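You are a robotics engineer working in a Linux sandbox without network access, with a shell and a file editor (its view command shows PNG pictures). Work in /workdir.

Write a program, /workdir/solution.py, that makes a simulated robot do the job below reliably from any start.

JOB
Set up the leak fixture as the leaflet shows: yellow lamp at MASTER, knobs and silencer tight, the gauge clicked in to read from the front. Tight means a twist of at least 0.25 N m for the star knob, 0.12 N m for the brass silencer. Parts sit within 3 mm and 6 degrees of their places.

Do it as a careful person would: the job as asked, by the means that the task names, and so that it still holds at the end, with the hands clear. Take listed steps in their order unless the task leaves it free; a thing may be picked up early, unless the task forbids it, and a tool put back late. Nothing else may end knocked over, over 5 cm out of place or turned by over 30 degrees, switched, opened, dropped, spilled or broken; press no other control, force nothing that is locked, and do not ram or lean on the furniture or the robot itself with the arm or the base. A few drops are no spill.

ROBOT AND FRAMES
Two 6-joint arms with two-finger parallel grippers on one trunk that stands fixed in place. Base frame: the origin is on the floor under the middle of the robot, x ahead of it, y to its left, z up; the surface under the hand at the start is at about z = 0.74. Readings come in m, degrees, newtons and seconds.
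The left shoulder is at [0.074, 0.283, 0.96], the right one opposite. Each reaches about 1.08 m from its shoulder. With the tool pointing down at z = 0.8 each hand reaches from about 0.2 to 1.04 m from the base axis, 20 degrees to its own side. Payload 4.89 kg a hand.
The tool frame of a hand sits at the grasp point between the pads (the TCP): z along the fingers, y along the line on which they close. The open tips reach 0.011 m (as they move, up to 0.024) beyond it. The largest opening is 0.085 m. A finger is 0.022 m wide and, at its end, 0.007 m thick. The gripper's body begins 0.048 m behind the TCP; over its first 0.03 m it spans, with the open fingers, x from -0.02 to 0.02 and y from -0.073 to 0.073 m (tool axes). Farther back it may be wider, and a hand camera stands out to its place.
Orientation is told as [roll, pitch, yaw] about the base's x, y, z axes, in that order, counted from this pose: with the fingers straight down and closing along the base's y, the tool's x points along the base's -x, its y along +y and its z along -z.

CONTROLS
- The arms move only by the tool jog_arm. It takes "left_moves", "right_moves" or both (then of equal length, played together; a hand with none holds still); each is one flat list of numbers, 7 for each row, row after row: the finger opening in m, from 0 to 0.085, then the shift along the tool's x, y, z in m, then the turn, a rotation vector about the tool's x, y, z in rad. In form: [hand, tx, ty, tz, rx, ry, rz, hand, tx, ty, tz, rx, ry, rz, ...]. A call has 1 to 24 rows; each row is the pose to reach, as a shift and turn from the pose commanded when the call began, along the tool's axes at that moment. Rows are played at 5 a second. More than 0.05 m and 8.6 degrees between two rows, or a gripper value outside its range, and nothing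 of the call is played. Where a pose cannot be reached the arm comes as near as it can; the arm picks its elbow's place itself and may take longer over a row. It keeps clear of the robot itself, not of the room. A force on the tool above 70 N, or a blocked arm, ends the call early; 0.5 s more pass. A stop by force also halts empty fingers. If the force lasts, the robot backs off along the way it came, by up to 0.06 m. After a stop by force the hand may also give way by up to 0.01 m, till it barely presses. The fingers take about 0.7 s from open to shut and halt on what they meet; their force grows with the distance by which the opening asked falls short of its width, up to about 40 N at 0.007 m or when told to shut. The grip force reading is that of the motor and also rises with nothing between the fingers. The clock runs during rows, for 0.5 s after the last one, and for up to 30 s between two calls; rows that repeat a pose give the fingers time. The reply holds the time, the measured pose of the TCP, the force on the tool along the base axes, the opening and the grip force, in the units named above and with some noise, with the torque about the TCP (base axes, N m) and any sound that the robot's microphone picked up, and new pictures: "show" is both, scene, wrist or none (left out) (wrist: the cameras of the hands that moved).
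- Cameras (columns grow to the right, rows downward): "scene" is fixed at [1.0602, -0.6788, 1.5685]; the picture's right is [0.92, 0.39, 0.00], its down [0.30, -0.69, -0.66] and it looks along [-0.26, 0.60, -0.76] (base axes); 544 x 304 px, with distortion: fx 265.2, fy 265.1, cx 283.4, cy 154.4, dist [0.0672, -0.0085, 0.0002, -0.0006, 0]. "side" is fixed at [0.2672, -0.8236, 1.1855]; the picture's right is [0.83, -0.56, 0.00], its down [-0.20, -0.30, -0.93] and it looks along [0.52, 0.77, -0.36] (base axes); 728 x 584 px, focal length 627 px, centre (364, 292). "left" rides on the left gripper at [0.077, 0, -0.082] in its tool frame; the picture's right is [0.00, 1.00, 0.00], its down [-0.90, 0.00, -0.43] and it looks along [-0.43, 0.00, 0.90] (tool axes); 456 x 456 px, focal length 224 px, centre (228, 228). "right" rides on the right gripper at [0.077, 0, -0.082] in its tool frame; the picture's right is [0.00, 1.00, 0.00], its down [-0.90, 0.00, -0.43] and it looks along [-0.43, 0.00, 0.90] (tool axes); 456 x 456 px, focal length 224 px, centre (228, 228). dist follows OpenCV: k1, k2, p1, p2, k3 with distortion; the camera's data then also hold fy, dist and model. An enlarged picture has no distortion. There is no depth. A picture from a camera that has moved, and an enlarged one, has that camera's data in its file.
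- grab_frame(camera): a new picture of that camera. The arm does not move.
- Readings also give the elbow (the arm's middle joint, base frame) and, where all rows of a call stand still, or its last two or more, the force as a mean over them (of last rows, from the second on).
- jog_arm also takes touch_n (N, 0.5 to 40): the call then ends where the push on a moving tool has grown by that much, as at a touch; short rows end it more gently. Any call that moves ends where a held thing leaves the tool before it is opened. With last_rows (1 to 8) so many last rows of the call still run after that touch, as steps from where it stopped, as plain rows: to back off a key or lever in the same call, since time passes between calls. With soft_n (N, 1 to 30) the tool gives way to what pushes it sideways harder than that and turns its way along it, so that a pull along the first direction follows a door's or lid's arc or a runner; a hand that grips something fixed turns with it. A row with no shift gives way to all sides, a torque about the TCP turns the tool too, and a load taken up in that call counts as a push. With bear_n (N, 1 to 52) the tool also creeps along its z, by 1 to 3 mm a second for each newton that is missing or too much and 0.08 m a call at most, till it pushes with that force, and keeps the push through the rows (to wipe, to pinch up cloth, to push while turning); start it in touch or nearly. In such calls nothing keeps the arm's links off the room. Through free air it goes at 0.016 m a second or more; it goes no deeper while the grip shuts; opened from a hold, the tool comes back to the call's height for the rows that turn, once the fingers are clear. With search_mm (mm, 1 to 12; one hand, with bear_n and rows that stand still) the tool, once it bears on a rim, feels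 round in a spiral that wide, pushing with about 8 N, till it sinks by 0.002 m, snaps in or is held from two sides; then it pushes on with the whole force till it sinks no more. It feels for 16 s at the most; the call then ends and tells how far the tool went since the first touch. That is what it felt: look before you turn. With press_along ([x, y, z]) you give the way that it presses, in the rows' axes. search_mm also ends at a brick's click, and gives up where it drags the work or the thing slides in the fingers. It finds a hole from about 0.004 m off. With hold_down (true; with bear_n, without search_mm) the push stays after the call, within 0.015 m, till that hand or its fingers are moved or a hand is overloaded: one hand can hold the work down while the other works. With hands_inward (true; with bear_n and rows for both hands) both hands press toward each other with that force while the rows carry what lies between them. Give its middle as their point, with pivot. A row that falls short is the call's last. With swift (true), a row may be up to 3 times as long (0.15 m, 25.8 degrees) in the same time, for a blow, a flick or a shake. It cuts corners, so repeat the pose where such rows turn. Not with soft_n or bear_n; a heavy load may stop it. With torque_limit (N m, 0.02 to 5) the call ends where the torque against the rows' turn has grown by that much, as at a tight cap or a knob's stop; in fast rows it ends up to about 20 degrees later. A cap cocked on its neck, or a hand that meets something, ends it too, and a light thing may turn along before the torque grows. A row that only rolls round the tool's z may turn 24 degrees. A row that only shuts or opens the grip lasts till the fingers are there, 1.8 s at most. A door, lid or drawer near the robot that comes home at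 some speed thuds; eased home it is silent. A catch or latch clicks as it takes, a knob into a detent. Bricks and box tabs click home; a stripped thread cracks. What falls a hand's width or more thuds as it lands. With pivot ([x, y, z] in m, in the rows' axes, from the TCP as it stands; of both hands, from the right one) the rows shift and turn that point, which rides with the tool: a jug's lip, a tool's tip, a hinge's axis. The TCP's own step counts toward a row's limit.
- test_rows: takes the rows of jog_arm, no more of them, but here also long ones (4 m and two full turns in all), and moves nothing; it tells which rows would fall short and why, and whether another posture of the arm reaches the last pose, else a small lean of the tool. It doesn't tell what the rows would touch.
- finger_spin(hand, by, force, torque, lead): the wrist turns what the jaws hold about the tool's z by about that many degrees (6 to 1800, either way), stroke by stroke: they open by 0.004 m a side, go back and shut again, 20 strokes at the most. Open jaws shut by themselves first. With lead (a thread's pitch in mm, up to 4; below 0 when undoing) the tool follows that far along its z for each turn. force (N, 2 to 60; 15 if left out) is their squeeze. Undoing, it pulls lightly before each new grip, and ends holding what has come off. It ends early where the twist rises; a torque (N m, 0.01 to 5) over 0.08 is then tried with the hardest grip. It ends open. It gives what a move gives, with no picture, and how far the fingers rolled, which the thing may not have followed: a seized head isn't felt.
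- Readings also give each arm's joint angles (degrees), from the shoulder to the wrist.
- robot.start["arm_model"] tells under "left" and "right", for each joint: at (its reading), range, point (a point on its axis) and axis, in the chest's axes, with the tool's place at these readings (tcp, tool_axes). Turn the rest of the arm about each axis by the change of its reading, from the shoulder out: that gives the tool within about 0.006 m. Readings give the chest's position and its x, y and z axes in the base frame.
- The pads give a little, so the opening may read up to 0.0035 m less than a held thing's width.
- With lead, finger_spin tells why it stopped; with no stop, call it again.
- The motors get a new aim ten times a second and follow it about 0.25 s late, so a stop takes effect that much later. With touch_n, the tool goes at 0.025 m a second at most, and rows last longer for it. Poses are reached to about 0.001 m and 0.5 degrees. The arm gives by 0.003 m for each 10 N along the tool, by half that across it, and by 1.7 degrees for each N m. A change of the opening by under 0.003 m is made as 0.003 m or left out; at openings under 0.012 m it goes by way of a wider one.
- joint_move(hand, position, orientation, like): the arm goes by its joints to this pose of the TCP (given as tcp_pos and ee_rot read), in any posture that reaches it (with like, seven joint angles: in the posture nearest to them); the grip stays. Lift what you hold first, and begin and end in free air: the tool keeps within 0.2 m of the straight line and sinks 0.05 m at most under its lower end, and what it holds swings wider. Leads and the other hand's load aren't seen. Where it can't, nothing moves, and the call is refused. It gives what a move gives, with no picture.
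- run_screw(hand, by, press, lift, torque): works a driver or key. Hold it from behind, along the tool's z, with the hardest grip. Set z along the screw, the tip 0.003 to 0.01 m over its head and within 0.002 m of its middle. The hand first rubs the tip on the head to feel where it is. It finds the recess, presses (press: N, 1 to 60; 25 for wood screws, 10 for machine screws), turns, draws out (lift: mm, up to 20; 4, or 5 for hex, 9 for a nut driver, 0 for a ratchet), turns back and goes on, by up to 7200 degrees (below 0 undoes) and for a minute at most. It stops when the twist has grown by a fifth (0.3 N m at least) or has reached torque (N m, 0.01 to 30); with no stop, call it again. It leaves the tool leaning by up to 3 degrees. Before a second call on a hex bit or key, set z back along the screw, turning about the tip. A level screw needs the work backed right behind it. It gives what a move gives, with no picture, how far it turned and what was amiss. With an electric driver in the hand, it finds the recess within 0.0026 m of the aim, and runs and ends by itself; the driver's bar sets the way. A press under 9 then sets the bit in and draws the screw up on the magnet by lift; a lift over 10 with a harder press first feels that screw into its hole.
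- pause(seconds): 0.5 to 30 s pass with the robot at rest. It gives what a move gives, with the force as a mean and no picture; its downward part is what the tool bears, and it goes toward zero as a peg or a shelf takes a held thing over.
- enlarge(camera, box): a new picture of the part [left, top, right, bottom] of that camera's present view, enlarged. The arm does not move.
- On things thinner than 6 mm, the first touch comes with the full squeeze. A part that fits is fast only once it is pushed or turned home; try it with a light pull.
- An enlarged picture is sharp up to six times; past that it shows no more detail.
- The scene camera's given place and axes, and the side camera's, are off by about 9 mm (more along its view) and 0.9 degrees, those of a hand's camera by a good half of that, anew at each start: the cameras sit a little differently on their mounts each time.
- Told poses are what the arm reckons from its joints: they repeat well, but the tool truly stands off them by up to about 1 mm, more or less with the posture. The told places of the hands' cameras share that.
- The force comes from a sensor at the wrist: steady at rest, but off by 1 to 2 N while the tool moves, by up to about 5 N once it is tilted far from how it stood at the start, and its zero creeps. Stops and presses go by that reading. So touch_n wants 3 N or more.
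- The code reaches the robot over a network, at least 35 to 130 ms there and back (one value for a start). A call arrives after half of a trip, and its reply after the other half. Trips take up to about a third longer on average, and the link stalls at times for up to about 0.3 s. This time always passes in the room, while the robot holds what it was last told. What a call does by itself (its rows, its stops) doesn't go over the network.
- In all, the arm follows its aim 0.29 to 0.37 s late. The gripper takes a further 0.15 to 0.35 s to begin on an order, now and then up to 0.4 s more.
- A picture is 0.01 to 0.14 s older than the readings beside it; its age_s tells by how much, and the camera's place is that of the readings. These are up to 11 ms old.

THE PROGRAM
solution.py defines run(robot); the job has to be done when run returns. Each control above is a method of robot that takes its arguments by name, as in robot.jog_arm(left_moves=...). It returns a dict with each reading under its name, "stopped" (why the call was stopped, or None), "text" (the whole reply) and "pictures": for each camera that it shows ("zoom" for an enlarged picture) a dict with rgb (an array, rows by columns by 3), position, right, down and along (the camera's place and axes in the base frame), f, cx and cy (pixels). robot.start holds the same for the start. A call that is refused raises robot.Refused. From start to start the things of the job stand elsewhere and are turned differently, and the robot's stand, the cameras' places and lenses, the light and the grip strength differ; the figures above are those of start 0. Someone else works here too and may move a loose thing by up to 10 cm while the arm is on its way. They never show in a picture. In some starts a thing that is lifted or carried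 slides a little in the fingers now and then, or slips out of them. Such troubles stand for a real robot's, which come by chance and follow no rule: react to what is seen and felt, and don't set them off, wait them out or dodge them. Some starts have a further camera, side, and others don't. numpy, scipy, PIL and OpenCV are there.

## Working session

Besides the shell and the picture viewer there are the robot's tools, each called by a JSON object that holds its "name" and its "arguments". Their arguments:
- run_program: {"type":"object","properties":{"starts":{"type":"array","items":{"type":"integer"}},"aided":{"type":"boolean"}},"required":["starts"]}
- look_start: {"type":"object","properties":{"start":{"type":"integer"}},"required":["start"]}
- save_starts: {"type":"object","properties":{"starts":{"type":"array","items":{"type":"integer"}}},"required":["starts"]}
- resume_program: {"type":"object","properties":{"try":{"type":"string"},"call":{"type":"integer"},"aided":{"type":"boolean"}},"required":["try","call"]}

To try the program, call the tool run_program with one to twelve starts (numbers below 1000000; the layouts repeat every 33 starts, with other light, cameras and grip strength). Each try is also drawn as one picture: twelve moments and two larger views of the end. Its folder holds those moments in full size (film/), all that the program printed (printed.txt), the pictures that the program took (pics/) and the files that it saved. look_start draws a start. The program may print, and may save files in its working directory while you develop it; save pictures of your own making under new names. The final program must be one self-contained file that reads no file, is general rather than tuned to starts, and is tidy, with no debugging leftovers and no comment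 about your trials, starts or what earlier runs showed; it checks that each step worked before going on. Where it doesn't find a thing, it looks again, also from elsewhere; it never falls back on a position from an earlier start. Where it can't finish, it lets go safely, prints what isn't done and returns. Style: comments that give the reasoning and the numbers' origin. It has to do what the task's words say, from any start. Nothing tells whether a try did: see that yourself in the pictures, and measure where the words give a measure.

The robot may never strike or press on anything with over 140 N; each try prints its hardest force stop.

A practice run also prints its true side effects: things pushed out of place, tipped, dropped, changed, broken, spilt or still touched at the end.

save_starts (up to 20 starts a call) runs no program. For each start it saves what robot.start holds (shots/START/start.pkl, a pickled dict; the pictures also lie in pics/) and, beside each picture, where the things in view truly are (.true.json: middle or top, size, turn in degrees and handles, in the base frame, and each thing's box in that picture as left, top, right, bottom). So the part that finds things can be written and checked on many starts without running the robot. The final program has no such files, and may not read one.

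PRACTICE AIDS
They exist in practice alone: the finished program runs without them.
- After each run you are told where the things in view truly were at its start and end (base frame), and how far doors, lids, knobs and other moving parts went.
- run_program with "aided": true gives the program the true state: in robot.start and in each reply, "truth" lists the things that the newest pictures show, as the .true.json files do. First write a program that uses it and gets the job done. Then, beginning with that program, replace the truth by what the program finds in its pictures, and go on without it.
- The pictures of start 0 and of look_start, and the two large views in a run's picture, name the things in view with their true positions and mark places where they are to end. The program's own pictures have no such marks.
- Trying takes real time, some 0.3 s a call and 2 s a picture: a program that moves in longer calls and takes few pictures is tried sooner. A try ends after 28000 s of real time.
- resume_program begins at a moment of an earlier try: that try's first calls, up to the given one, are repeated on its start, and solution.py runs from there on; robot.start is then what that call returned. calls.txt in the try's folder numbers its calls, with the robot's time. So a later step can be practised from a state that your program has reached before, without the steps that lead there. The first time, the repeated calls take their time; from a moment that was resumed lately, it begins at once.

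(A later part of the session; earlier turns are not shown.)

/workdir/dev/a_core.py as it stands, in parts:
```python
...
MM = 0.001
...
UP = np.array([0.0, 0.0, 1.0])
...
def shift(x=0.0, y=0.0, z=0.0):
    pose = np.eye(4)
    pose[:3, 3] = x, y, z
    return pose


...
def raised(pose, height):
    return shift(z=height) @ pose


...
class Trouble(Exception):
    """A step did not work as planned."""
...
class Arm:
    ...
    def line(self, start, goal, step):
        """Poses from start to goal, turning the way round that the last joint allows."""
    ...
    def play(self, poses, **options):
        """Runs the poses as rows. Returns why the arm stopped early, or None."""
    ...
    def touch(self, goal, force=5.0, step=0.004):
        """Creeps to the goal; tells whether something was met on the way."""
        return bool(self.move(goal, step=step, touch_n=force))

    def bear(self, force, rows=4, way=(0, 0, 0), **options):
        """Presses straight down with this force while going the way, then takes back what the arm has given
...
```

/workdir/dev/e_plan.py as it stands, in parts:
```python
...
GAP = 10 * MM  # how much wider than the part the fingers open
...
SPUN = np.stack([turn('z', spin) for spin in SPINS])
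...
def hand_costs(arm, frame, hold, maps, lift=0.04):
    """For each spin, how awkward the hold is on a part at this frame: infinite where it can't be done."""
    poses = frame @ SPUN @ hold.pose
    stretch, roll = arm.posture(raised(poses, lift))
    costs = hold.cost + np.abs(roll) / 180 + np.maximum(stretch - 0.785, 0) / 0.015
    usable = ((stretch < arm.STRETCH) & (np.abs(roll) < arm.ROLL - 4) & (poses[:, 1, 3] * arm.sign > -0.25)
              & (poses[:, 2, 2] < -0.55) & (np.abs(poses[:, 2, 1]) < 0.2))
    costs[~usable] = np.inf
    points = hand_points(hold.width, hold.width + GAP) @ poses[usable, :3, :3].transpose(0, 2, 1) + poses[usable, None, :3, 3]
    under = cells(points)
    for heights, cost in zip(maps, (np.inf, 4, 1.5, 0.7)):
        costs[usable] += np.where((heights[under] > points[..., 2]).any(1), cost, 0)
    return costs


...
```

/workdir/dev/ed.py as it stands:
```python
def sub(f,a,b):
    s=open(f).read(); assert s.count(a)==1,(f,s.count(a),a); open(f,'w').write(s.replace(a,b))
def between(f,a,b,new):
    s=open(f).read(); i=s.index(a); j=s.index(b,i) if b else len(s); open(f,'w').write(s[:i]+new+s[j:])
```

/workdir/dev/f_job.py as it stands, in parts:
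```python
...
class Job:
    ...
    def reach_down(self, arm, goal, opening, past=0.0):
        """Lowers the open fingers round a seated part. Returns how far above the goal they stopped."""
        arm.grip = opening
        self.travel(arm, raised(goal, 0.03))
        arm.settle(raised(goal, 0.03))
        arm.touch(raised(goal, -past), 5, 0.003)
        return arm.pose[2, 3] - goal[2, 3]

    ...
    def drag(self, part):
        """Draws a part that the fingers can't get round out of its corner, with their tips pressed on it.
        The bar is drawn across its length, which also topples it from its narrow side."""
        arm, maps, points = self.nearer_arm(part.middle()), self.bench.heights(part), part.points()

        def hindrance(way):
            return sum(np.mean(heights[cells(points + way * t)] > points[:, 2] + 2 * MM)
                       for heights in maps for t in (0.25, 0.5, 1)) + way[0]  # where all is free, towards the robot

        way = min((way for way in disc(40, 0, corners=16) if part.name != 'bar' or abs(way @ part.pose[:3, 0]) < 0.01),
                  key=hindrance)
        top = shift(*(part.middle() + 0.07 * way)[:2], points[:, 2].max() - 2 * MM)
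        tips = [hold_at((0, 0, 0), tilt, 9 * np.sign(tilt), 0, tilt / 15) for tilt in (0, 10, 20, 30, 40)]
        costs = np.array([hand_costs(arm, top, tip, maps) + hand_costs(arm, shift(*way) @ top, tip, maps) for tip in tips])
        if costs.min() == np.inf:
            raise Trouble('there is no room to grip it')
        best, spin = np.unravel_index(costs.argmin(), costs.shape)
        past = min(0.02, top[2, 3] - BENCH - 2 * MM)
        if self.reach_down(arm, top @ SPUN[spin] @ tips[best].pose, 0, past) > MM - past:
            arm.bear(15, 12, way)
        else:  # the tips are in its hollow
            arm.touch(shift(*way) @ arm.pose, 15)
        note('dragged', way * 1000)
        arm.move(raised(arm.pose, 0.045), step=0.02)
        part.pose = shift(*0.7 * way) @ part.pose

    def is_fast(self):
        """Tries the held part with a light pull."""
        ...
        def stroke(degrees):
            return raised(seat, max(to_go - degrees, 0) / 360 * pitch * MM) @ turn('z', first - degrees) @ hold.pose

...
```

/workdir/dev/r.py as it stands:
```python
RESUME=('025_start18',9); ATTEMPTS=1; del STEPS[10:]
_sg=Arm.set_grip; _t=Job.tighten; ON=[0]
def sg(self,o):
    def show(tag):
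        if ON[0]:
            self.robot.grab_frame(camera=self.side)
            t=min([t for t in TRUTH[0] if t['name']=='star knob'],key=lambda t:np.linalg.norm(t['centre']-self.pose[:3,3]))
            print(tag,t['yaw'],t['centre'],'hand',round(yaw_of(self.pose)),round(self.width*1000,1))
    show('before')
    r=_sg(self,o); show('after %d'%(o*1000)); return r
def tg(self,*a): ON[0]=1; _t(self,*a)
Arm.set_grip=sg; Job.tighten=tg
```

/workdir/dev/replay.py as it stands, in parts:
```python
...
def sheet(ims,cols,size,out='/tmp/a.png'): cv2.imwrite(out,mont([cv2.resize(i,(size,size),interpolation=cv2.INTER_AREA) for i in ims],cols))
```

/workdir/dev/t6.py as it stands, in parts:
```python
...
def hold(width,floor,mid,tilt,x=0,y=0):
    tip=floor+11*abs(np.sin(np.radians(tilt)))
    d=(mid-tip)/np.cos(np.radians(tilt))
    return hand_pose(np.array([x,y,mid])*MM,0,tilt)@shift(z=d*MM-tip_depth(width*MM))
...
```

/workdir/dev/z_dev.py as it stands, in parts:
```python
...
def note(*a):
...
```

```bash
cd /workdir; ls runs/025_start16/pics | sed -n 1,200p | tr '\n' ' '; sed -n 118,140p runs/025_start16/calls.txt | cut -c1-200; cat dev/replay.py dev/t28.py dev/ed.py
```

```text
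000_left.json 000_left.png 000_right.json 000_right.png 000_scene.json 000_scene.png 000_side.json 000_side.png 002_left.json 002_left.png 005_right.json 005_right.png 007_left.json 007_left.png 010_left.json 010_left.png 012_left.json 012_left.png 015_left.json 015_left.png 017_left.json 017_left.png 020_left.json 020_left.png 022_left.json 022_left.png 026_right.json 026_right.png 028_right.json 028_right.png 031_right.json 031_right.png 034_right.json 034_right.png 036_right.json 036_right.png 039_right.json 039_right.png 041_right.json 041_right.png 046_left.json 046_left.png 047_zoom.json 047_zoom.png 049_zoom.json 049_zoom.png 058_zoom.json 058_zoom.png 070_zoom.json 070_zoom.png 072_left.json 072_left.png 073_zoom.json 073_zoom.png 076_zoom.json 076_zoom.png 084_zoom.json 084_zoom.png 094_zoom.json 094_zoom.png 099_right.json 099_right.png 100_zoom.json 100_zoom.png 103_zoom.json 103_zoom.png 113_zoom.json 113_zoom.png 115_zoom.json 115_zoom.png 129_zoom.json 129_zoom.png 131_right.json 131_right.png 132_zoom.json 132_zoom.png 135_zoom.json 135_zoom.png 143_zoom.json 143_zoom.png 150_zoom.json 150_zoom.png 156_left.json 156_left.png 157_zoom.json 157_zoom.png 159_left.json 159_left.png 161_left.json 161_left.png 162_zoom.json 162_zoom.png 165_left.json 165_left.png 166_zoom.json 166_zoom.png 174_zoom.json 174_zoom.png 180_right.json 180_right.png 181_zoom.json 181_zoom.png 186_left.json 186_left.png 188_left.json 188_left.png 189_zoom.json 189_zoom.png 191_left.json 191_left.png 192_zoom.json 192_zoom.png 195_zoom.json 195_zoom.png 202_zoom.json 202_zoom.png 204_left.json 204_left.png 207_left.json 207_left.png 208_zoom.json 208_zoom.png 210_left.json 210_left.png 211_zoom.json 211_zoom.png 213_zoom.json 213_zoom.png 221_zoom.json 221_zoom.png 223_left.json 223_left.png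 225_left.json 225_left.png 226_zoom.json 226_zoom.png 229_left.json 229_left.png 230_zoom.json 230_zoom.png 232_zoom.json 232_zoom.png 118 229.4 s jog_arm
119 230.9 s jog_arm
120 232.4 s jog_arm
121 236.2 s jog_arm
122 236.3 s enlarge
123 242.0 s jog_arm
124 244.1 s jog_arm
125 249.4 s jog_arm
126 251.2 s jog_arm
127 251.2 s grab_frame
128 251.4 s enlarge
129 254.8 s jog_arm
130 254.9 s grab_frame
131 258.7 s jog_arm
132 258.8 s grab_frame
133 258.9 s enlarge
134 263.6 s jog_arm
135 263.7 s grab_frame
136 263.9 s enlarge
137 275.8 s jog_arm
138 279.8 s jog_arm
139 283.0 s jog_arm
140 284.1 s jog_arm
"""pairs the close-ups of a run with its log lines"""
from off import *
import off,re
np.set_printoptions(suppress=True,linewidth=200,precision=1)
def records(run):
    D=f'/workdir/runs/{run}'
    S=pickle.load(open(sorted(glob.glob(D+'/state*.pkl'))[0],'rb'))
    A={}
    for side,(m,p,g) in zip(('left','right'),S['arms']): A[side]=FakeArm(side); A[side].mount,A[side].plate=m,p
    out=[]
    for f in sorted(glob.glob(D+'/fit*.pkl')):
        r=pickle.load(open(f,'rb')); v=View.__new__(View); vars(v).update(r['view']); v.rgb=np.float32(v.rgb); v.arm=A[r['side']]; v.layers={}; v.id=run[-3:]+'/'+os.path.basename(f)[3:-4]
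        r['v']=v; out.append(types.SimpleNamespace(**r))
    return out
def state(run,n):
    S=pickle.load(open(f'/workdir/runs/{run}/state{n}.pkl','rb')); arms=[]
    for side,(m,p,g) in zip(('left','right'),S['arms']):
        a=Arm.__new__(Arm); a.side=side; a.sign=1 if side=='left' else -1; a.base=np.array([.06,.42*a.sign,.96]); a.mount,a.plate,a.grip=m,p,g; arms.append(a)
    b=Bench.__new__(Bench); vars(b).update(S['bench']); b.things=[]
    for n,p,l in S['things']: b.things.append(Thing(n,p)); b.things[-1].loose=l
    return b,arms
def mapimg(h,sc=2):
    return cv2.resize(cv2.applyColorMap(np.uint8(np.clip((h-BENCH)*2500,0,255)),cv2.COLORMAP_TURBO)[::-1,::-1],None,fx=sc,fy=sc,interpolation=cv2.INTER_NEAREST)
def exams(pattern):
    out=[]
    for f in sorted(glob.glob(f'/workdir/runs/{pattern}/exam*.pkl')):
        r=pickle.load(open(f,'rb')); a=FakeArm(r['side']); a.mount=r['mount']; vs=[]
        for d in r['views']:
            v=View.__new__(View); vars(v).update(d); v.rgb=np.float32(v.rgb); v.arm=a; v.layers={}; v.id=f.split('/')[-2][-7:].replace('start','s')+'/'+os.path.basename(f)[4:-4]; vs.append(v)
        r['views']=vs; r['id']=vs[0].id; out.append(types.SimpleNamespace(**r))
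    return out
def sheet(ims,cols,size,out='/tmp/a.png'): cv2.imwrite(out,mont([cv2.resize(i,(size,size),interpolation=cv2.INTER_AREA) for i in ims],cols))
"""planner feasibility for parts fallen near their places"""
from replay import *
import time, multiprocessing as mp, collections
rng=np.random.default_rng(0)
runs=['020_start5','020_start6','020_start7','020_start15','021_start9','021_start10','017_start2','017_start4']
def cases(n):
    out=[]
    while len(out)<n:
        run=runs[rng.integers(len(runs))]; k=int(rng.integers(13))
        name,y,z=STEPS[k]
        if name in FLAT: continue
        b,arms=state(run,k); place=shift(0,y*MM,z*MM)
        parts=[t for t in b.things if t.name==name and t.loose]
        if not parts: continue
        part=max(parts,key=lambda p:p.pose[1,3]*place[1,3]); kind=KINDS[name]
        h=b.heights(part)[0]
        for _ in range(50):
            xy=(arms[0].plate@place)[:2,3]+rng.normal(size=2)*[0.06,0.05]-[0.04,0]
            how=rng.choice(['up','side','flip'],p=[.3,.5,.2]) if name not in ('gauge','silencer') else 'side'
            if name=='knob': how=rng.choice(['tilt','flip'])
            yaw=rng.uniform(0,360)
            if how=='up': pose=shift(*xy,BENCH)@turn('z',yaw)
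            elif how=='flip': pose=shift(*xy,BENCH+kind.height*MM)@turn('z',yaw)@turn('y',180)
            elif how=='tilt': pose=shift(*xy,BENCH)@turn('z',yaw)@turn('y',58)@turn('z',rng.uniform(0,60))
            else: pose=lying(np.r_[xy,0],yaw,kind)@turn('z',rng.uniform(0,60))
            P=Thing(name,pose).points(); pose=raised(pose,BENCH-min(P[:,2].min(),apply(pose,kind.height*MM*UP)[2])); P=Thing(name,pose).points()
            under=h[cells(P)]
            if under.max()<BENCH+0.003: where='bench'; break
            if np.ptp(under)<0.001 and abs(under[0]-PLATE_TOP)<0.002: pose=raised(pose,under[0]-BENCH); where='plate'; break
        else: continue
        out.append((run,k,pose,how,where))
    return out
def job(c):
    run,k,pose,how,where=c
    name,y,z=STEPS[k]; b,arms=state(run,k); place=shift(0,y*MM,z*MM)
    part=max([t for t in b.things if t.name==name and t.loose],key=lambda p:p.pose[1,3]*place[1,3]); part.pose=pose
    t0=time.process_time(); leg=plan(b,part,place,arms); return leg.cost,time.process_time()-t0
if __name__=='__main__':
    C=cases(int(sys.argv[1]))
    with mp.Pool(2) as p: out=p.map(job,C)
    T=collections.defaultdict(list); ims=[]
    for c,(cost,dt) in zip(C,out):
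        T[(STEPS[c[1]][0].split()[-1],str(c[3]),c[4])].append(cost<np.inf)
        if cost==np.inf:
            b,arms=state(c[0],c[1]); name=STEPS[c[1]][0]; part=max([t for t in b.things if t.name==name and t.loose],key=lambda p:p.pose[1,3]*STEPS[c[1]][1]); part.pose=c[2]
            h=b.heights()[0]; m=mapimg(h,3); i,j=cells(part.middle()); i=(MAP_SIZE[0]-i)*3; j=(MAP_SIZE[1]-j)*3
            im=cv2.copyMakeBorder(m,150,150,150,150,0)[i:i+300,j:j+300].copy()
            a=apply(part.pose,[[0,0,0],[0,0,KINDS[name].height*MM]]); q=np.int32(150-(a[:,1::-1]-part.middle()[1::-1])/CELL*3)
            cv2.arrowedLine(im,tuple(map(int,q[0])),tuple(map(int,q[1])),(255,255,255),2)
            cv2.putText(im,f'{c[0][4:]} {c[1]} {name} {c[3]} x{part.middle()[0]:.2f}',(3,14),0,.45,(255,255,255)); ims.append(im)
    for k in sorted(T): print(k,sum(T[k]),len(T[k]))
    print('fail',sum(o[0]==np.inf for o in out),'of',len(out),'time',np.mean([o[1] for o in out]),np.max([o[1] for o in out]))
    if ims: sheet(ims[:30],6,300)
def sub(f,a,b):
    s=open(f).read(); assert s.count(a)==1,(f,s.count(a),a); open(f,'w').write(s.replace(a,b))
def between(f,a,b,new):
    s=open(f).read(); i=s.index(a); j=s.index(b,i) if b else len(s); open(f,'w').write(s[:i]+new+s[j:])
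```

```bash
cd /workdir/dev; cat > /tmp/v.py <<'E'
import sys; sys.path.insert(0,'/workdir/dev')
from replay import *
ims=[cv2.imread(f'/workdir/runs/025_start16/pics/{n}_zoom.png') for n in (143,150,157,162,166,174,181,189,192)]
sheet(ims,5,300)
E
python3 /tmp/v.py
```

```text
(no output)
```

View /tmp/a.png

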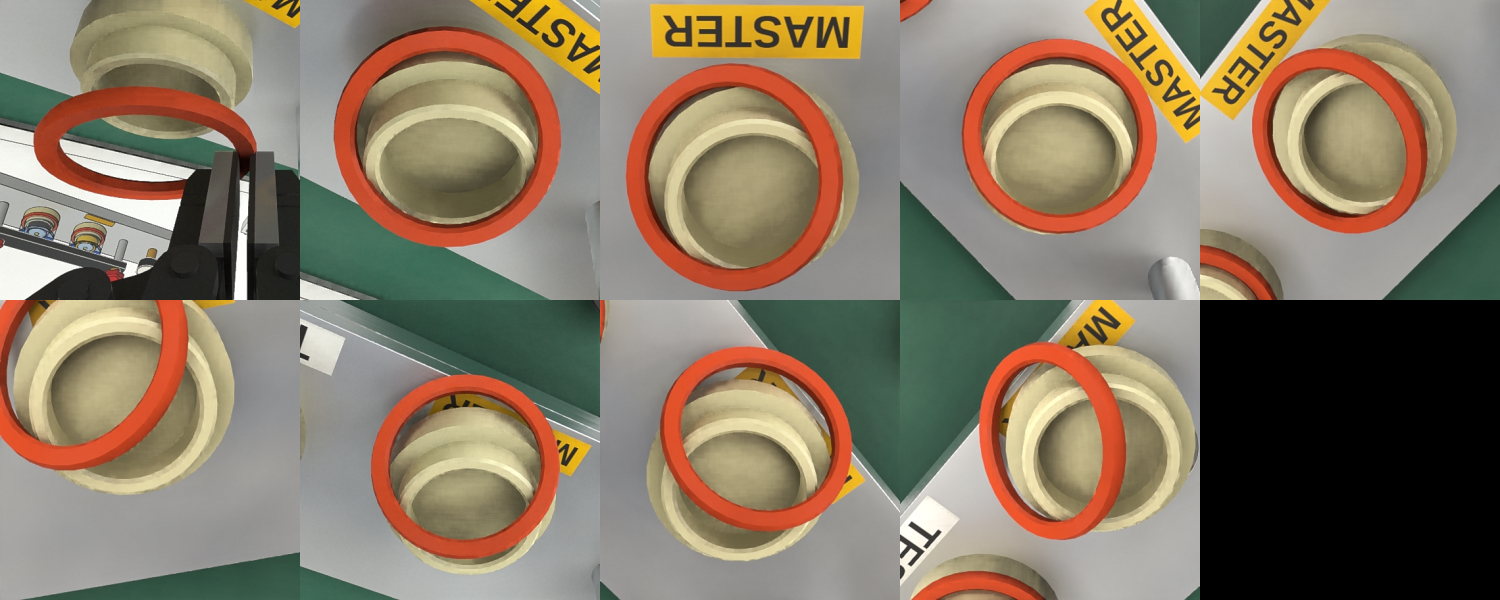

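{"name": "resume_program", "arguments": {"try": "025_start18", "call": 233, "aided": true}}

```text
start 18: the program ran to its end; ended at 775 s after 209 calls; force stops 0; side effects: none; picture: runs/026_start18/film.png
truly, at the start (base frame, m): nylon nest middle [0.609, 0.16, 0.755], turned -131.0 degrees; seal ring middle [0.645, -0.237, 0.754], turned -54.0 degrees; master marker lamp middle [0.786, -0.147, 0.753], turned -17.0 degrees; test bell middle [0.915, 0.439, 0.758], turned 124.0 degrees; nylon nest middle [0.699, 0.158, 0.755], turned 91.0 degrees; seal ring middle [0.698, -0.309, 0.754], turned -54.0 degrees; marker lamp middle [0.787, 0.026, 0.753], turned -164.0 degrees; test bell middle [0.827, 0.259, 0.758], turned -53.0 degrees; clamp bar middle [0.622, -0.115, 0.747], turned 24.0 degrees; star knob middle [0.811, -0.337, 0.752], turned -96.0 degrees; star knob middle [0.885, -0.415, 0.752], turned -111.0 degrees; pressure gauge middle [0.897, 0.341, 0.761], turned 73.0 degrees; brass silencer middle [0.978, 0.263, 0.773], turned -85.0 degrees; seal rest middle [0.672, -0.273, 0.746], turned -54.0 degrees
truly, at the end (base frame, m): nylon nest middle [0.89, -0.005, 0.77], turned -132.0 degrees; seal ring middle [0.89, -0.006, 0.776], turned -31.0 degrees; master marker lamp middle [0.89, -0.006, 0.787], turned 1.0 degrees; test bell middle [0.89, -0.005, 0.797], turned 142.0 degrees; nylon nest middle [0.89, -0.095, 0.77], turned 97.0 degrees; seal ring middle [0.89, -0.096, 0.776], turned -32.0 degrees; marker lamp middle [0.89, -0.096, 0.787], turned -152.0 degrees; test bell middle [0.89, -0.094, 0.797], turned -114.0 degrees; clamp bar middle [0.891, -0.05, 0.822], turned 90.0 degrees; star knob middle [0.89,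 0.062, 0.843], turned -114.0 degrees; star knob middle [0.885, -0.415, 0.752], turned -111.0 degrees; pressure gauge middle [0.897, 0.341, 0.761], turned 73.0 degrees; brass silencer middle [0.978, 0.263, 0.773], turned -85.0 degrees; seal rest middle [0.672, -0.273, 0.746], turned -54.0 degrees
fter 47 -104.0 [0.89, 0.062, 0.843] hand -102 47.7
before 29.0 [0.89, 0.062, 0.843] hand 54 47.7
after 0 29.0 [0.89, 0.062, 0.843] hand 54 36.8
[645.5] stroke -263.78 156.72 0.07 None 
before -129.0 [0.89, 0.062, 0.843] hand -103 36.8
after 47 -129.0 [0.89, 0.062, 0.843] hand -103 47.2
before 12.0 [0.89, 0.062, 0.843] hand 54 47.7
after 0 12.0 [0.89, 0.062, 0.843] hand 55 36.0
[657.2] stroke -420.51 156.80 0.07 None 
before -147.0 [0.89, 0.062, 0.843] hand -103 35.5
after 47 -147.0 [0.89, 0.062, 0.843] hand -103 47.7
before 28.0 [0.89, 0.062, 0.843] hand 55 48.3
after 0 28.0 [0.89, 0.062, 0.843] hand 55 36.8
[670.7] stroke -577.33 156.53 0.07 None 
before -147.0 [0.89, 0.062, 0.843] hand -103 36.0
after 47 -146.0 [0.89, 0.062, 0.843] hand -102 47.7
before -21.0 [0.89, 0.062, 0.843] hand 54 48.0
after 0 -21.0 [0.89, 0.062, 0.843] hand 54 35.5
[683.8] stroke -733.66 156.14 0.08 None 
before -177.0 [0.89, 0.062, 0.843] hand -102 35.5
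after 47 -177.0 [0.89, 0.062, 0.843] hand -102 47.7
before -28.0 [0.89, 0.062, 0.843] hand 54 48.3
after 0 -26.0 [0.89, 0.062, 0.843] hand 54 36.0
[696.9] stroke -889.42 156.34 0.06 None 
before -177.0 [0.89, 0.062, 0.843] hand -102 35.5
after 47 -177.0 [0.89, 0.062, 0.843] hand -102 47.7
before -18.0 [0.89, 0.062, 0.843] hand 54 48.8
after 0 -18.0 [0.89, 0.062, 0.843] hand 54 36.0
[708.8] stroke -1045.58 156.52 0.08 None 
before -177.0 [0.89, 0.062, 0.843] hand -103 35.5
after 47 -177.0 [0.89, 0.062, 0.843] hand -102 47.7
before -3.0 [0.89, 0.062, 0.843] hand 54 49.3
after 0 -3.0 [0.89, 0.062, 0.843] hand 54 36.8
[722.1] stroke -1201.91 156.66 0.08 None 
before -147.0 [0.89, 0.062, 0.843] hand -103 35.5
after 47 -147.0 [0.89, 0.062, 0.843] hand -103 47.7
before 2.0 [0.89, 0.062, 0.843] hand 54 49.6
after 0 6.0 [0.89, 0.062, 0.843] hand 54 36.0
[735.3] stroke -1358.39 156.61 0.11 None 
before -146.0 [0.89, 0.062, 0.843] hand -103 36.0
after 47 -146.0 [0.89, 0.062, 0.843] hand -103 47.7
before 0.0 [0.89, 0.062, 0.843] hand 54 49.6
after 0 2.0 [0.89, 0.062, 0.843] hand 54 36.5
[748.1] stroke -1514.79 155.99 0.11 None 
before -176.0 [0.89, 0.062, 0.843] hand -102 36.0
after 47 -176.0 [0.89, 0.062, 0.843] hand -102 47.7
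before -83.0 [0.89, 0.062, 0.843] hand 53 48.8
after 0 -83.0 [0.89, 0.062, 0.843] hand 53 35.5
[760.9] stroke -1670.40 155.94 0.08 None 
before 122.0 [0.89, 0.062, 0.843] hand -102 35.5
after 47 123.0 [0.89, 0.062, 0.843] hand -102 47.7
knob: it does not get tight
Stopped: the knob could not be fitted. Not done: knob
```

```bash
cd /workdir; cut -c1-170 runs/026_start18/printed.txt | head -90; awk '/===== knob/{f=1} f' runs/025_start18/printed.txt | grep "stroke\|turning\|creep\|knob" | cut -c1-140 | head -90
```

```text
[452.9] ===== knob 112 
STATE 9 call 233
[458.3] inspect knob [ 0.81  -0.336  0.74 ] [ 0.8115 -0.3373  0.74  ] 53.72 0.00 0.95 | truth-believed [ 1. -1.  0.] yaw -96.0 tilt 0
[458.3] leg 9.34 right -6.28 20.00 False 
[462.3] hover knob [ 0.1 -0.1  0. ] 0.02 0.94 | truth-believed [-0.5  0.3  0. ] yaw -96.0 tilt 0
[481.1] in hand knob [-0.   0.2  0.5] 0.47 0.84 0.59 | truth-believed [-0.7 -0.3  0.6] yaw -30.0 tilt 1
   [485.5] right p=[889.3  60.  869. ] w=36.8 gf=36.7 F=[-0.7  0.1  1. ] M=[-0.04 -0.06  0.03] stop=stopped in row 5 (right hand): the force on the tool changed by as muc
[485.5] above its depth -0.42 
[485.5] above its depth -0.42 
   [490.0] right p=[887.9  62.  868.7] w=36.8 gf=36.7 F=[-0.7 -1.1 -0.7] M=[0.24 0.01 0.13] stop=stopped in row 6 (right hand): the force on the tool changed by as much a
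[490.0] pull True 0.00 
[494.4] turning left 10.00 54 156 
before -90.0 [0.89, 0.062, 0.847] hand 54 47.2
after 32 -90.0 [0.89, 0.062, 0.847] hand 54 36.8
[519.0] stroke 1610.40 156.54 0.04 None 
before 113.0 [0.89, 0.062, 0.846] hand -103 36.8
after 47 113.0 [0.89, 0.062, 0.846] hand -103 47.7
before 113.0 [0.89, 0.062, 0.846] hand 55 47.7
after 32 113.0 [0.89, 0.062, 0.846] hand 54 36.8
[528.0] stroke 1453.76 156.18 0.04 None 
before -44.0 [0.89, 0.062, 0.846] hand -102 36.8
after 47 -44.0 [0.89, 0.062, 0.846] hand -102 46.7
before -14.0 [0.89, 0.062, 0.846] hand 54 46.7
after 32 -14.0 [0.89, 0.062, 0.846] hand 54 36.5
[536.8] stroke 1297.58 156.44 0.03 None 
before -170.0 [0.89, 0.062, 0.845] hand -103 36.8
after 47 -170.0 [0.89, 0.062, 0.845] hand -103 47.7
before -60.0 [0.89, 0.062, 0.846] hand 54 47.7
after 32 -60.0 [0.89, 0.062, 0.846] hand 54 36.5
[546.6] stroke 1141.13 156.28 0.05 None 
before 152.0 [0.89, 0.062, 0.845] hand -102 35.5
after 47 152.0 [0.89, 0.062, 0.845] hand -103 46.7
before -110.0 [0.89, 0.062, 0.845] hand 54 46.7
after 32 -110.0 [0.89, 0.062, 0.845] hand 54 35.5
[556.4] stroke 984.75 156.06 0.06 None 
before 94.0 [0.89, 0.062, 0.845] hand -102 36.0
after 47 94.0 [0.89, 0.062, 0.845] hand -102 46.7
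before -165.0 [0.89, 0.062, 0.845] hand 54 46.7
after 32 -166.0 [0.89, 0.062, 0.845] hand 54 36.5
[566.6] stroke 828.69 156.04 0.04 None 
before 34.0 [0.89, 0.062, 0.845] hand -102 36.0
after 47 34.0 [0.89, 0.062, 0.845] hand -102 46.7
before 146.0 [0.89, 0.062, 0.845] hand 54 46.7
after 32 146.0 [0.89, 0.062, 0.845] hand 54 36.8
[576.1] stroke 672.65 155.94 0.05 None 
before -25.0 [0.89, 0.062, 0.844] hand -102 36.0
after 47 -25.0 [0.89, 0.062, 0.844] hand -102 46.7
before 36.0 [0.89, 0.062, 0.845] hand 54 46.7
after 32 37.0 [0.89, 0.062, 0.845] hand 54 36.0
[585.4] stroke 516.69 156.06 0.07 None 
before -116.0 [0.89, 0.062, 0.844] hand -102 36.0
after 47 -116.0 [0.89, 0.062, 0.844] hand -102 46.7
before -44.0 [0.89, 0.062, 0.844] hand 54 46.7
after 32 -46.0 [0.89, 0.062, 0.844] hand 54 36.5
[595.3] stroke 360.61 155.98 0.04 None 
before 154.0 [0.89, 0.062, 0.844] hand -102 36.0
after 47 154.0 [0.89, 0.062, 0.844] hand -102 46.7
before -127.0 [0.89, 0.062, 0.844] hand 54 46.7
after 32 -127.0 [0.89, 0.062, 0.844] hand 54 36.8
[607.5] stroke 204.33 155.84 0.04 None 
before 69.0 [0.89, 0.062, 0.844] hand -102 36.5
after 47 69.0 [0.89, 0.062, 0.844] hand -102 47.2
before 135.0 [0.89, 0.062, 0.844] hand 54 47.2
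after 32 132.0 [0.89, 0.062, 0.844] hand 54 36.0
[619.2] stroke 48.50 155.98 0.06 None 
before -26.0 [0.89, 0.062, 0.843] hand -102 36.0
after 47 -26.0 [0.89, 0.062, 0.843] hand -102 46.7
before 52.0 [0.89, 0.062, 0.844] hand 54 46.7
after 0 52.0 [0.89, 0.062, 0.844] hand 54 36.8
[632.0] stroke -107.48 156.31 0.06 None 
before -104.0 [0.89, 0.062, 0.843] hand -102 36.8
after 47 -104.0 [0.89, 0.062, 0.843] hand -102 47.7
before 29.0 [0.89, 0.062, 0.843] hand 54 47.7
after 0 29.0 [0.89, 0.062, 0.843] hand 54 36.8
[645.5] stroke -263.78 156.72 0.07 None 
before -129.0 [0.89, 0.062, 0.843] hand -103 36.8
after 47 -129.0 [0.89, 0.062, 0.843] hand -103 47.2
before 12.0 [0.89, 0.062, 0.843] hand 54 47.7
after 0 12.0 [0.89, 0.062, 0.843] hand 55 36.0
[657.2] stroke -420.51 156.80 0.07 None 
before -147.0 [0.89, 0.062, 0.843] hand -103 35.5
after 47 -147.0 [0.89, 0.062, 0.843] hand -103 47.7
before 28.0 [0.89, 0.062, 0.843] hand 55 48.3
after 0 28.0 [0.89, 0.062, 0.843] hand 55 36.8
[670.7] stroke -577.33 156.53 0.07 None 
before -147.0 [0.89, 0.062, 0.843] hand -103 36.0
after 47 -146.0 [0.89, 0.062, 0.843] hand -102 47.7
before -21.0 [0.89, 0.062, 0.843] hand 54 48.0
after 0 -21.0 [0.89, 0.062, 0.843] hand 54 35.5
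[683.8] stroke -733.66 156.14 0.08 None 
[452.7] ===== knob 112 
[458.1] inspect knob [ 0.81  -0.336  0.74 ] [ 0.8117 -0.3374  0.74  ] 53.71 0.00 0.96 | truth-believed [ 1. -1.  0.] yaw -96.0 tilt 0
[462.1] hover knob [0.4 0.  0. ] 0.04 0.95 | truth-believed [-0.7  0.4  0. ] yaw -96.0 tilt 0
[480.9] in hand knob [0.1 0.  0.8] 0.21 0.82 0.82 | truth-believed [-0.2 -0.4  0.7] yaw -30.0 tilt 0
[494.5] turning left 10.00 54 156 
[516.1] stroke 1610.40 156.44 0.02 None 
[524.6] stroke 1453.76 156.14 0.03 None 
[533.4] stroke 1297.63 156.28 0.02 None 
[542.4] stroke 1141.25 156.02 0.06 None 
[551.8] stroke 985.21 156.30 0.05 None 
[561.0] stroke 828.93 155.90 0.05 None 
[570.9] stroke 673.03 155.64 0.05 None 
[579.6] stroke 517.39 156.16 0.06 None 
[588.4] stroke 361.23 155.86 0.05 None 
[600.2] stroke 205.37 155.84 0.03 None 
[611.5] stroke 49.52 156.36 0.05 None 
[622.5] stroke -106.84 155.92 0.05 None 
[634.9] stroke -262.86 156.24 0.05 None 
[646.6] stroke -419.11 156.71 0.07 None 
knob: a move was refused: row 1 steps farther than a row can; nothing moved
[659.2] check knob [-0.4 -0.7  2.2] [-0.5 -0.2 -0.5] 0.94 0 0.96 | truth-believed [-1.3 -0.9  1.9] yaw 89.0 tilt 0
[664.3] hover knob [ 0.8 -0.9  0. ] 0.01 0.80 | truth-believed [-1.3 -0.9  1.9] yaw 89.0 tilt 0
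[676.9] turning left 10.00 54 156 
[690.4] stroke 1610.40 156.16 0.05 None 
[699.2] stroke 1454.14 156.03 0.04 None 
[708.2] stroke 1298.11 156.28 0.03 None 
[716.9] stroke 1141.73 155.94 0.06 None 
[726.0] stroke 985.81 156.03 0.04 None 
[734.8] stroke 829.68 156.18 0.04 None 
[743.9] stroke 673.41 156.06 0.07 None 
[752.8] stroke 517.33 143.31 -0.41 stopped in row 8 (left hand): the torque grew by the amount  
[759.4] stroke 375.12 1.17 -0.23 stopped in row 2 (left hand): the torque grew by the amount  
[764.4] creep 2.59 0.49 
[765.8] creep 5.31 0.76 
[767.1] creep 8.21 0.81 
[768.4] creep 11.31 0.75 
[769.8] creep 14.01 0.92 
[771.1] creep 16.89 0.78 
[776.3] check knob [-0.9 -0.6 -0.3] [-0.   0.3 -0.9] 0.94 0 1.05 | truth-believed [-1.3 -0.9 -1.1] yaw 89.0 tilt 0
[776.3] ===== knob -112 
[788.8] inspect knob [ 0.882 -0.416  0.74 ] [ 0.8856 -0.4156  0.74  ] 39.01 0.00 0.95 | truth-believed [3. 1. 0.] yaw -111.0 tilt 0
[792.5] hover knob [-0.2  0.2  0. ] 0.09 0.93 | truth-believed [-0.6  0.6  0. ] yaw -111.0 tilt 0
[810.3] in hand knob [-0.3 -0.5  0. ] 0.56 0.85 0.52 | truth-believed [-0.8 -0.7 -0.3] yaw -66.0 tilt 1
[823.5] turning right 0.00 90 168 
[838.3] stroke 1610.40 168.41 0.02 None 
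[847.7] stroke 1441.89 167.81 0.03 None 
[857.2] stroke 1274.09 167.80 0.04 None 
[866.4] stroke 1106.18 168.01 0.03 None 
[875.4] stroke 938.18 167.61 0.05 None 
[885.2] stroke 770.57 167.70 0.04 None 
[895.3] stroke 602.67 168.20 0.04 None 
[905.3] stroke 434.46 167.81 0.05 None 
[917.9] stroke 266.56 168.11 0.04 None 
[930.5] stroke 98.65 167.81 0.04 None 
[942.9] stroke -68.95 167.51 0.05 None 
[954.6] stroke -236.66 168.21 0.04 None 
[965.7] stroke -404.87 123.80 -0.24 stopped in row 18 (right hand): the torque grew by the amoun 
[971.0] creep 125.90 0.25 
[972.3] creep 129.00 0.32 
[973.8] creep 131.90 0.40 
[975.1] creep 134.90 0.29 
[976.6] creep 138.00 0.41 
[978.0] creep 140.80 0.43 
[979.3] creep 143.60 0.71 
[980.7] creep 146.00 0.64 
[982.0] creep 149.30 0.60 
[987.3] check knob [ 0.2  0.4 -0.2] [ 0.3  0.  26. ] 0.90 0 0.46 | truth-believed [-0.4  0.5 -0.4] yaw 56.0 tilt 0
[1163.9] turning right 20.00 312 96 
[1177.7] stroke 976.80 95.97 0.06 None 
[1184.7] stroke 880.83 96.34 0.08 None 
[1192.6] stroke 783.96 96.21 0.09 None 
[1200.0] stroke 687.55 95.91 0.08 None 
[1207.2] stroke 591.64 96.20 0.09 None 
[1214.8] stroke 495.44 95.97 0.07 None 
[1221.9] stroke 399.47 96.14 0.07 None 
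[1229.3] stroke 303.23 96.04 0.09 None 
[1237.1] stroke 207.19 96.41 0.07 None 
[1246.5] stroke 110.79 96.11 0.11 None 
[1256.1] stroke 14.68 94.41 -0.03 stopped in row 13 (right hand): the torque grew by the amoun 
[1262.3] stroke -79.72 11.31 -0.15 stopped in row 3 (right hand): the torque grew by the amount 
[1267.0] creep 13.01 0.44 
[1268.3] creep 16.18 0.42 
[1269.6] creep 19.11 0.37 
[1271.0] creep 22.14 0.39 
[1272.3] creep 25.14 0.31 
[1273.6] creep 28.38 0.21 
```

```bash
cd /workdir/dev; cp -r /workdir/dev /tmp/dev_backup_1900; cat > /tmp/e.py <<'E'
import sys; sys.path.insert(0,'/workdir/dev')
from ed import *
sub('e_plan.py','''    costs = hold.cost + np.abs(roll) / 180 + np.maximum(stretch - 0.785, 0) / 0.015
''','''    # The hand comes straight down, so only fingers round a thin wall may close along a sloping line.
    slope, steepest = np.abs(poses[:, 2, 1]), 0.6 if hold.width < GAP else 0.2
    costs = hold.cost + np.abs(roll) / 180 + 3 * slope + np.maximum(stretch - 0.785, 0) / 0.015
''')
sub('e_plan.py','(np.abs(poses[:, 2, 1]) < 0.2))','(slope < steepest))')
between('f_job.py','''        costs = np.array([hand_costs(arm, top, tip, maps) + hand_costs''','''        note('dragged\'''','''        for past in (0.02, 0.012, 0.006, 0.002):  # as deep as the tips can go without meeting anything else
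            path = [shift(*way * t - past * UP) @ top for t in (0, 0.5, 1)]
            costs = np.array([sum(hand_costs(arm, frame, tip, maps) for frame in path) for tip in tips])
            if costs.min() < np.inf:
                break
        else:
            raise Trouble('there is no room to grip it')
        best, spin = np.unravel_index(costs.argmin(), costs.shape)
        if self.reach_down(arm, top @ SPUN[spin] @ tips[best].pose, 0, past) > MM - past:
            arm.bear(15, 12, way)
        else:  # the tips are in its hollow
            arm.touch(shift(*way) @ arm.pose, 6)
''')
sub('a_core.py','''        self.mount = np.eye(4)  # how''','''        self.heard = ''
        self.mount = np.eye(4)  # how''')
sub('a_core.py','''        self.reply = reply
''','''        self.reply = reply
        self.heard += reply.get('heard') or ''
''')
sub('a_core.py','''        (0.3 mm a newton). Returns what was heard."""''','''        (0.3 mm a newton)."""''')
sub('a_core.py','''        heard = self.reply.get('heard') or ''
        self.play([raised''','''        self.play([raised''')
sub('a_core.py','''        return heard
''','')
sub('f_job.py','''        for force in (24, 28):
            if 'snap' in arm.bear(force, rows=6):
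                return
        if not self.is_fast():
''','''        for force in (24, 28):
            if 'snap' not in arm.heard:
                arm.bear(force, rows=6)
        if 'snap' not in arm.heard and not self.is_fast():
''')
sub('f_job.py','''        arm.touch(raised(depth, -5 * MM), 4, 0.002)
''','''        arm.heard = ''
        arm.touch(raised(depth, -5 * MM), 4, 0.002)
''')
sub('f_job.py','''            arm.play([stroke(degrees) for degrees in np.linspace(done, 0, int(abs(done) / 20) + 2)[1:]] + [stroke(0)], swift=True)
''','''            arm.play([stroke(degrees) for degrees in np.linspace(done, 0, int(abs(done) / 8) + 2)[1:]] + [stroke(0)])
''')
E
python3 /tmp/e.py; ./mk r.py
```

```text
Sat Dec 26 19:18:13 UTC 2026
```

{"name": "resume_program", "arguments": {"try": "025_start18", "call": 233, "aided": true}}

```text
start 18: the program ran to its end; ended at 832 s after 210 calls; force stops 1, the hardest at 70 N; side effects: none; picture: runs/027_start18/film.png
truly, at the start (base frame, m): nylon nest middle [0.609, 0.16, 0.755], turned -131.0 degrees; seal ring middle [0.645, -0.237, 0.754], turned -54.0 degrees; master marker lamp middle [0.786, -0.147, 0.753], turned -17.0 degrees; test bell middle [0.915, 0.439, 0.758], turned 124.0 degrees; nylon nest middle [0.699, 0.158, 0.755], turned 91.0 degrees; seal ring middle [0.698, -0.309, 0.754], turned -54.0 degrees; marker lamp middle [0.787, 0.026, 0.753], turned -164.0 degrees; test bell middle [0.827, 0.259, 0.758], turned -53.0 degrees; clamp bar middle [0.622, -0.115, 0.747], turned 24.0 degrees; star knob middle [0.811, -0.337, 0.752], turned -96.0 degrees; star knob middle [0.885, -0.415, 0.752], turned -111.0 degrees; pressure gauge middle [0.897, 0.341, 0.761], turned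 73.0 degrees; brass silencer middle [0.978, 0.263, 0.773], turned -85.0 degrees; seal rest middle [0.672, -0.273, 0.746], turned -54.0 degrees
truly, at the end (base frame, m): nylon nest middle [0.89, -0.005, 0.77], turned -132.0 degrees; seal ring middle [0.89, -0.006, 0.776], turned -31.0 degrees; master marker lamp middle [0.89, -0.006, 0.787], turned 1.0 degrees; test bell middle [0.89, -0.005, 0.797], turned 142.0 degrees; nylon nest middle [0.89, -0.095, 0.77], turned 97.0 degrees; seal ring middle [0.89, -0.096, 0.776], turned -32.0 degrees; marker lamp middle [0.89, -0.096, 0.787], turned -152.0 degrees; test bell middle [0.89, -0.094, 0.797], turned -114.0 degrees; clamp bar middle [0.891, -0.05, 0.822], turned 90.0 degrees; star knob middle [0.89, 0.062, 0.843], turned -123.0 degrees; star knob middle [0.885, -0.415, 0.752], turned -111.0 degrees; pressure gauge middle [0.897, 0.341, 0.761], turned 73.0 degrees; brass silencer middle [0.978, 0.263, 0.773], turned -85.0 degrees; seal rest middle [0.672, -0.273, 0.746], turned -54.0 degrees
693.5] stroke -420.02 156.42 0.07 None 
before -148.0 [0.89, 0.062, 0.843] hand -103 35.5
after 47 -148.0 [0.89, 0.062, 0.843] hand -103 47.7
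before 11.0 [0.89, 0.062, 0.843] hand 54 48.0
after 0 12.0 [0.89, 0.062, 0.843] hand 55 36.0
[709.2] stroke -576.45 156.54 0.10 None 
before -147.0 [0.89, 0.062, 0.843] hand -103 35.5
after 47 -147.0 [0.89, 0.062, 0.843] hand -103 47.7
before 27.0 [0.89, 0.062, 0.843] hand 54 48.8
after 0 29.0 [0.89, 0.062, 0.843] hand 54 36.8
[724.1] stroke -732.91 156.36 0.07 None 
before -146.0 [0.89, 0.062, 0.843] hand -103 36.0
after 47 -146.0 [0.89, 0.062, 0.843] hand -102 47.7
before -19.0 [0.89, 0.062, 0.843] hand 54 48.3
after 0 -18.0 [0.89, 0.062, 0.843] hand 54 36.0
[739.7] stroke -889.09 156.13 0.07 None 
before -176.0 [0.89, 0.062, 0.843] hand -102 36.0
after 47 -176.0 [0.89, 0.062, 0.843] hand -102 47.7
before -30.0 [0.89, 0.062, 0.843] hand 54 48.8
after 0 -26.0 [0.89, 0.062, 0.843] hand 54 36.5
[754.5] stroke -1045.03 156.44 0.08 None 
before -177.0 [0.89, 0.062, 0.843] hand -103 35.5
after 47 -176.0 [0.89, 0.062, 0.843] hand -102 47.7
before -34.0 [0.89, 0.062, 0.843] hand 54 49.3
after 0 -32.0 [0.89, 0.062, 0.843] hand 54 36.8
[769.1] stroke -1201.27 156.08 0.07 None 
before -178.0 [0.89, 0.062, 0.843] hand -102 35.5
after 47 -177.0 [0.89, 0.062, 0.843] hand -102 47.7
before -50.0 [0.89, 0.062, 0.843] hand 53 49.3
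after 0 -50.0 [0.89, 0.062, 0.843] hand 53 36.0
[784.1] stroke -1356.97 156.04 0.07 None 
before 154.0 [0.89, 0.062, 0.843] hand -102 36.0
after 47 154.0 [0.89, 0.062, 0.843] hand -102 47.7
before -66.0 [0.89, 0.062, 0.843] hand 54 49.3
after 0 -66.0 [0.89, 0.062, 0.843] hand 54 36.8
[799.3] stroke -1512.71 156.18 0.07 None 
before 124.0 [0.89, 0.062, 0.843] hand -102 36.0
after 47 124.0 [0.89, 0.062, 0.843] hand -102 47.7
before -112.0 [0.89, 0.062, 0.843] hand 54 48.3
after 0 -112.0 [0.89, 0.062, 0.843] hand 54 36.0
[814.1] stroke -1668.65 156.42 0.08 None 
before 92.0 [0.89, 0.062, 0.842] hand -103 35.5
after 47 92.0 [0.89, 0.062, 0.842] hand -102 47.7
knob: it does not get tight
Stopped: the knob could not be fitted. Not done: knob
   [823.0] left p=[888.6  70.1 878.3] w=47.7 gf=0.0 F=[ 1.   1.1 -0.3] M=[-0.14  0.13  0.01] stop=stopped in row 3 (left hand): the force on the tool passed its limit at 70 N (the readings heard=None
On the way back: stopped in row 3 (left hand): the force on the tool passed its limit at 70 N (the readings are from after the stop); the commanded pose is now the measured one
```

```bash
cd /workdir; ls runs/027_start18/pics | grep png | tail -12; tail -14 runs/027_start18/calls.txt; cat > /tmp/v.py <<'E'
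import sys; sys.path.insert(0,'/workdir/dev')
from replay import *
fs=sorted(glob.glob('/workdir/runs/027_start18/pics/*_left.png'))[-8:]
sheet([cv2.imread(f) for f in fs],4,456)
E
python3 /tmp/v.py
```

```text
465_left.png
467_left.png
469_left.png
471_left.png
474_left.png
476_left.png
478_left.png
480_left.png
482_left.png
484_left.png
486_left.png
488_left.png
430 801.8 s grab_frame
431 807.0 s jog_arm
432 807.1 s grab_frame
433 808.8 s jog_arm
434 809.2 s grab_frame
435 814.1 s jog_arm
436 814.3 s grab_frame
437 816.6 s jog_arm
438 816.8 s grab_frame
439 821.9 s jog_arm
440 823.0 s jog_arm
441 828.4 s jog_arm
442 829.7 s jog_arm
443 831.6 s jog_arm
```

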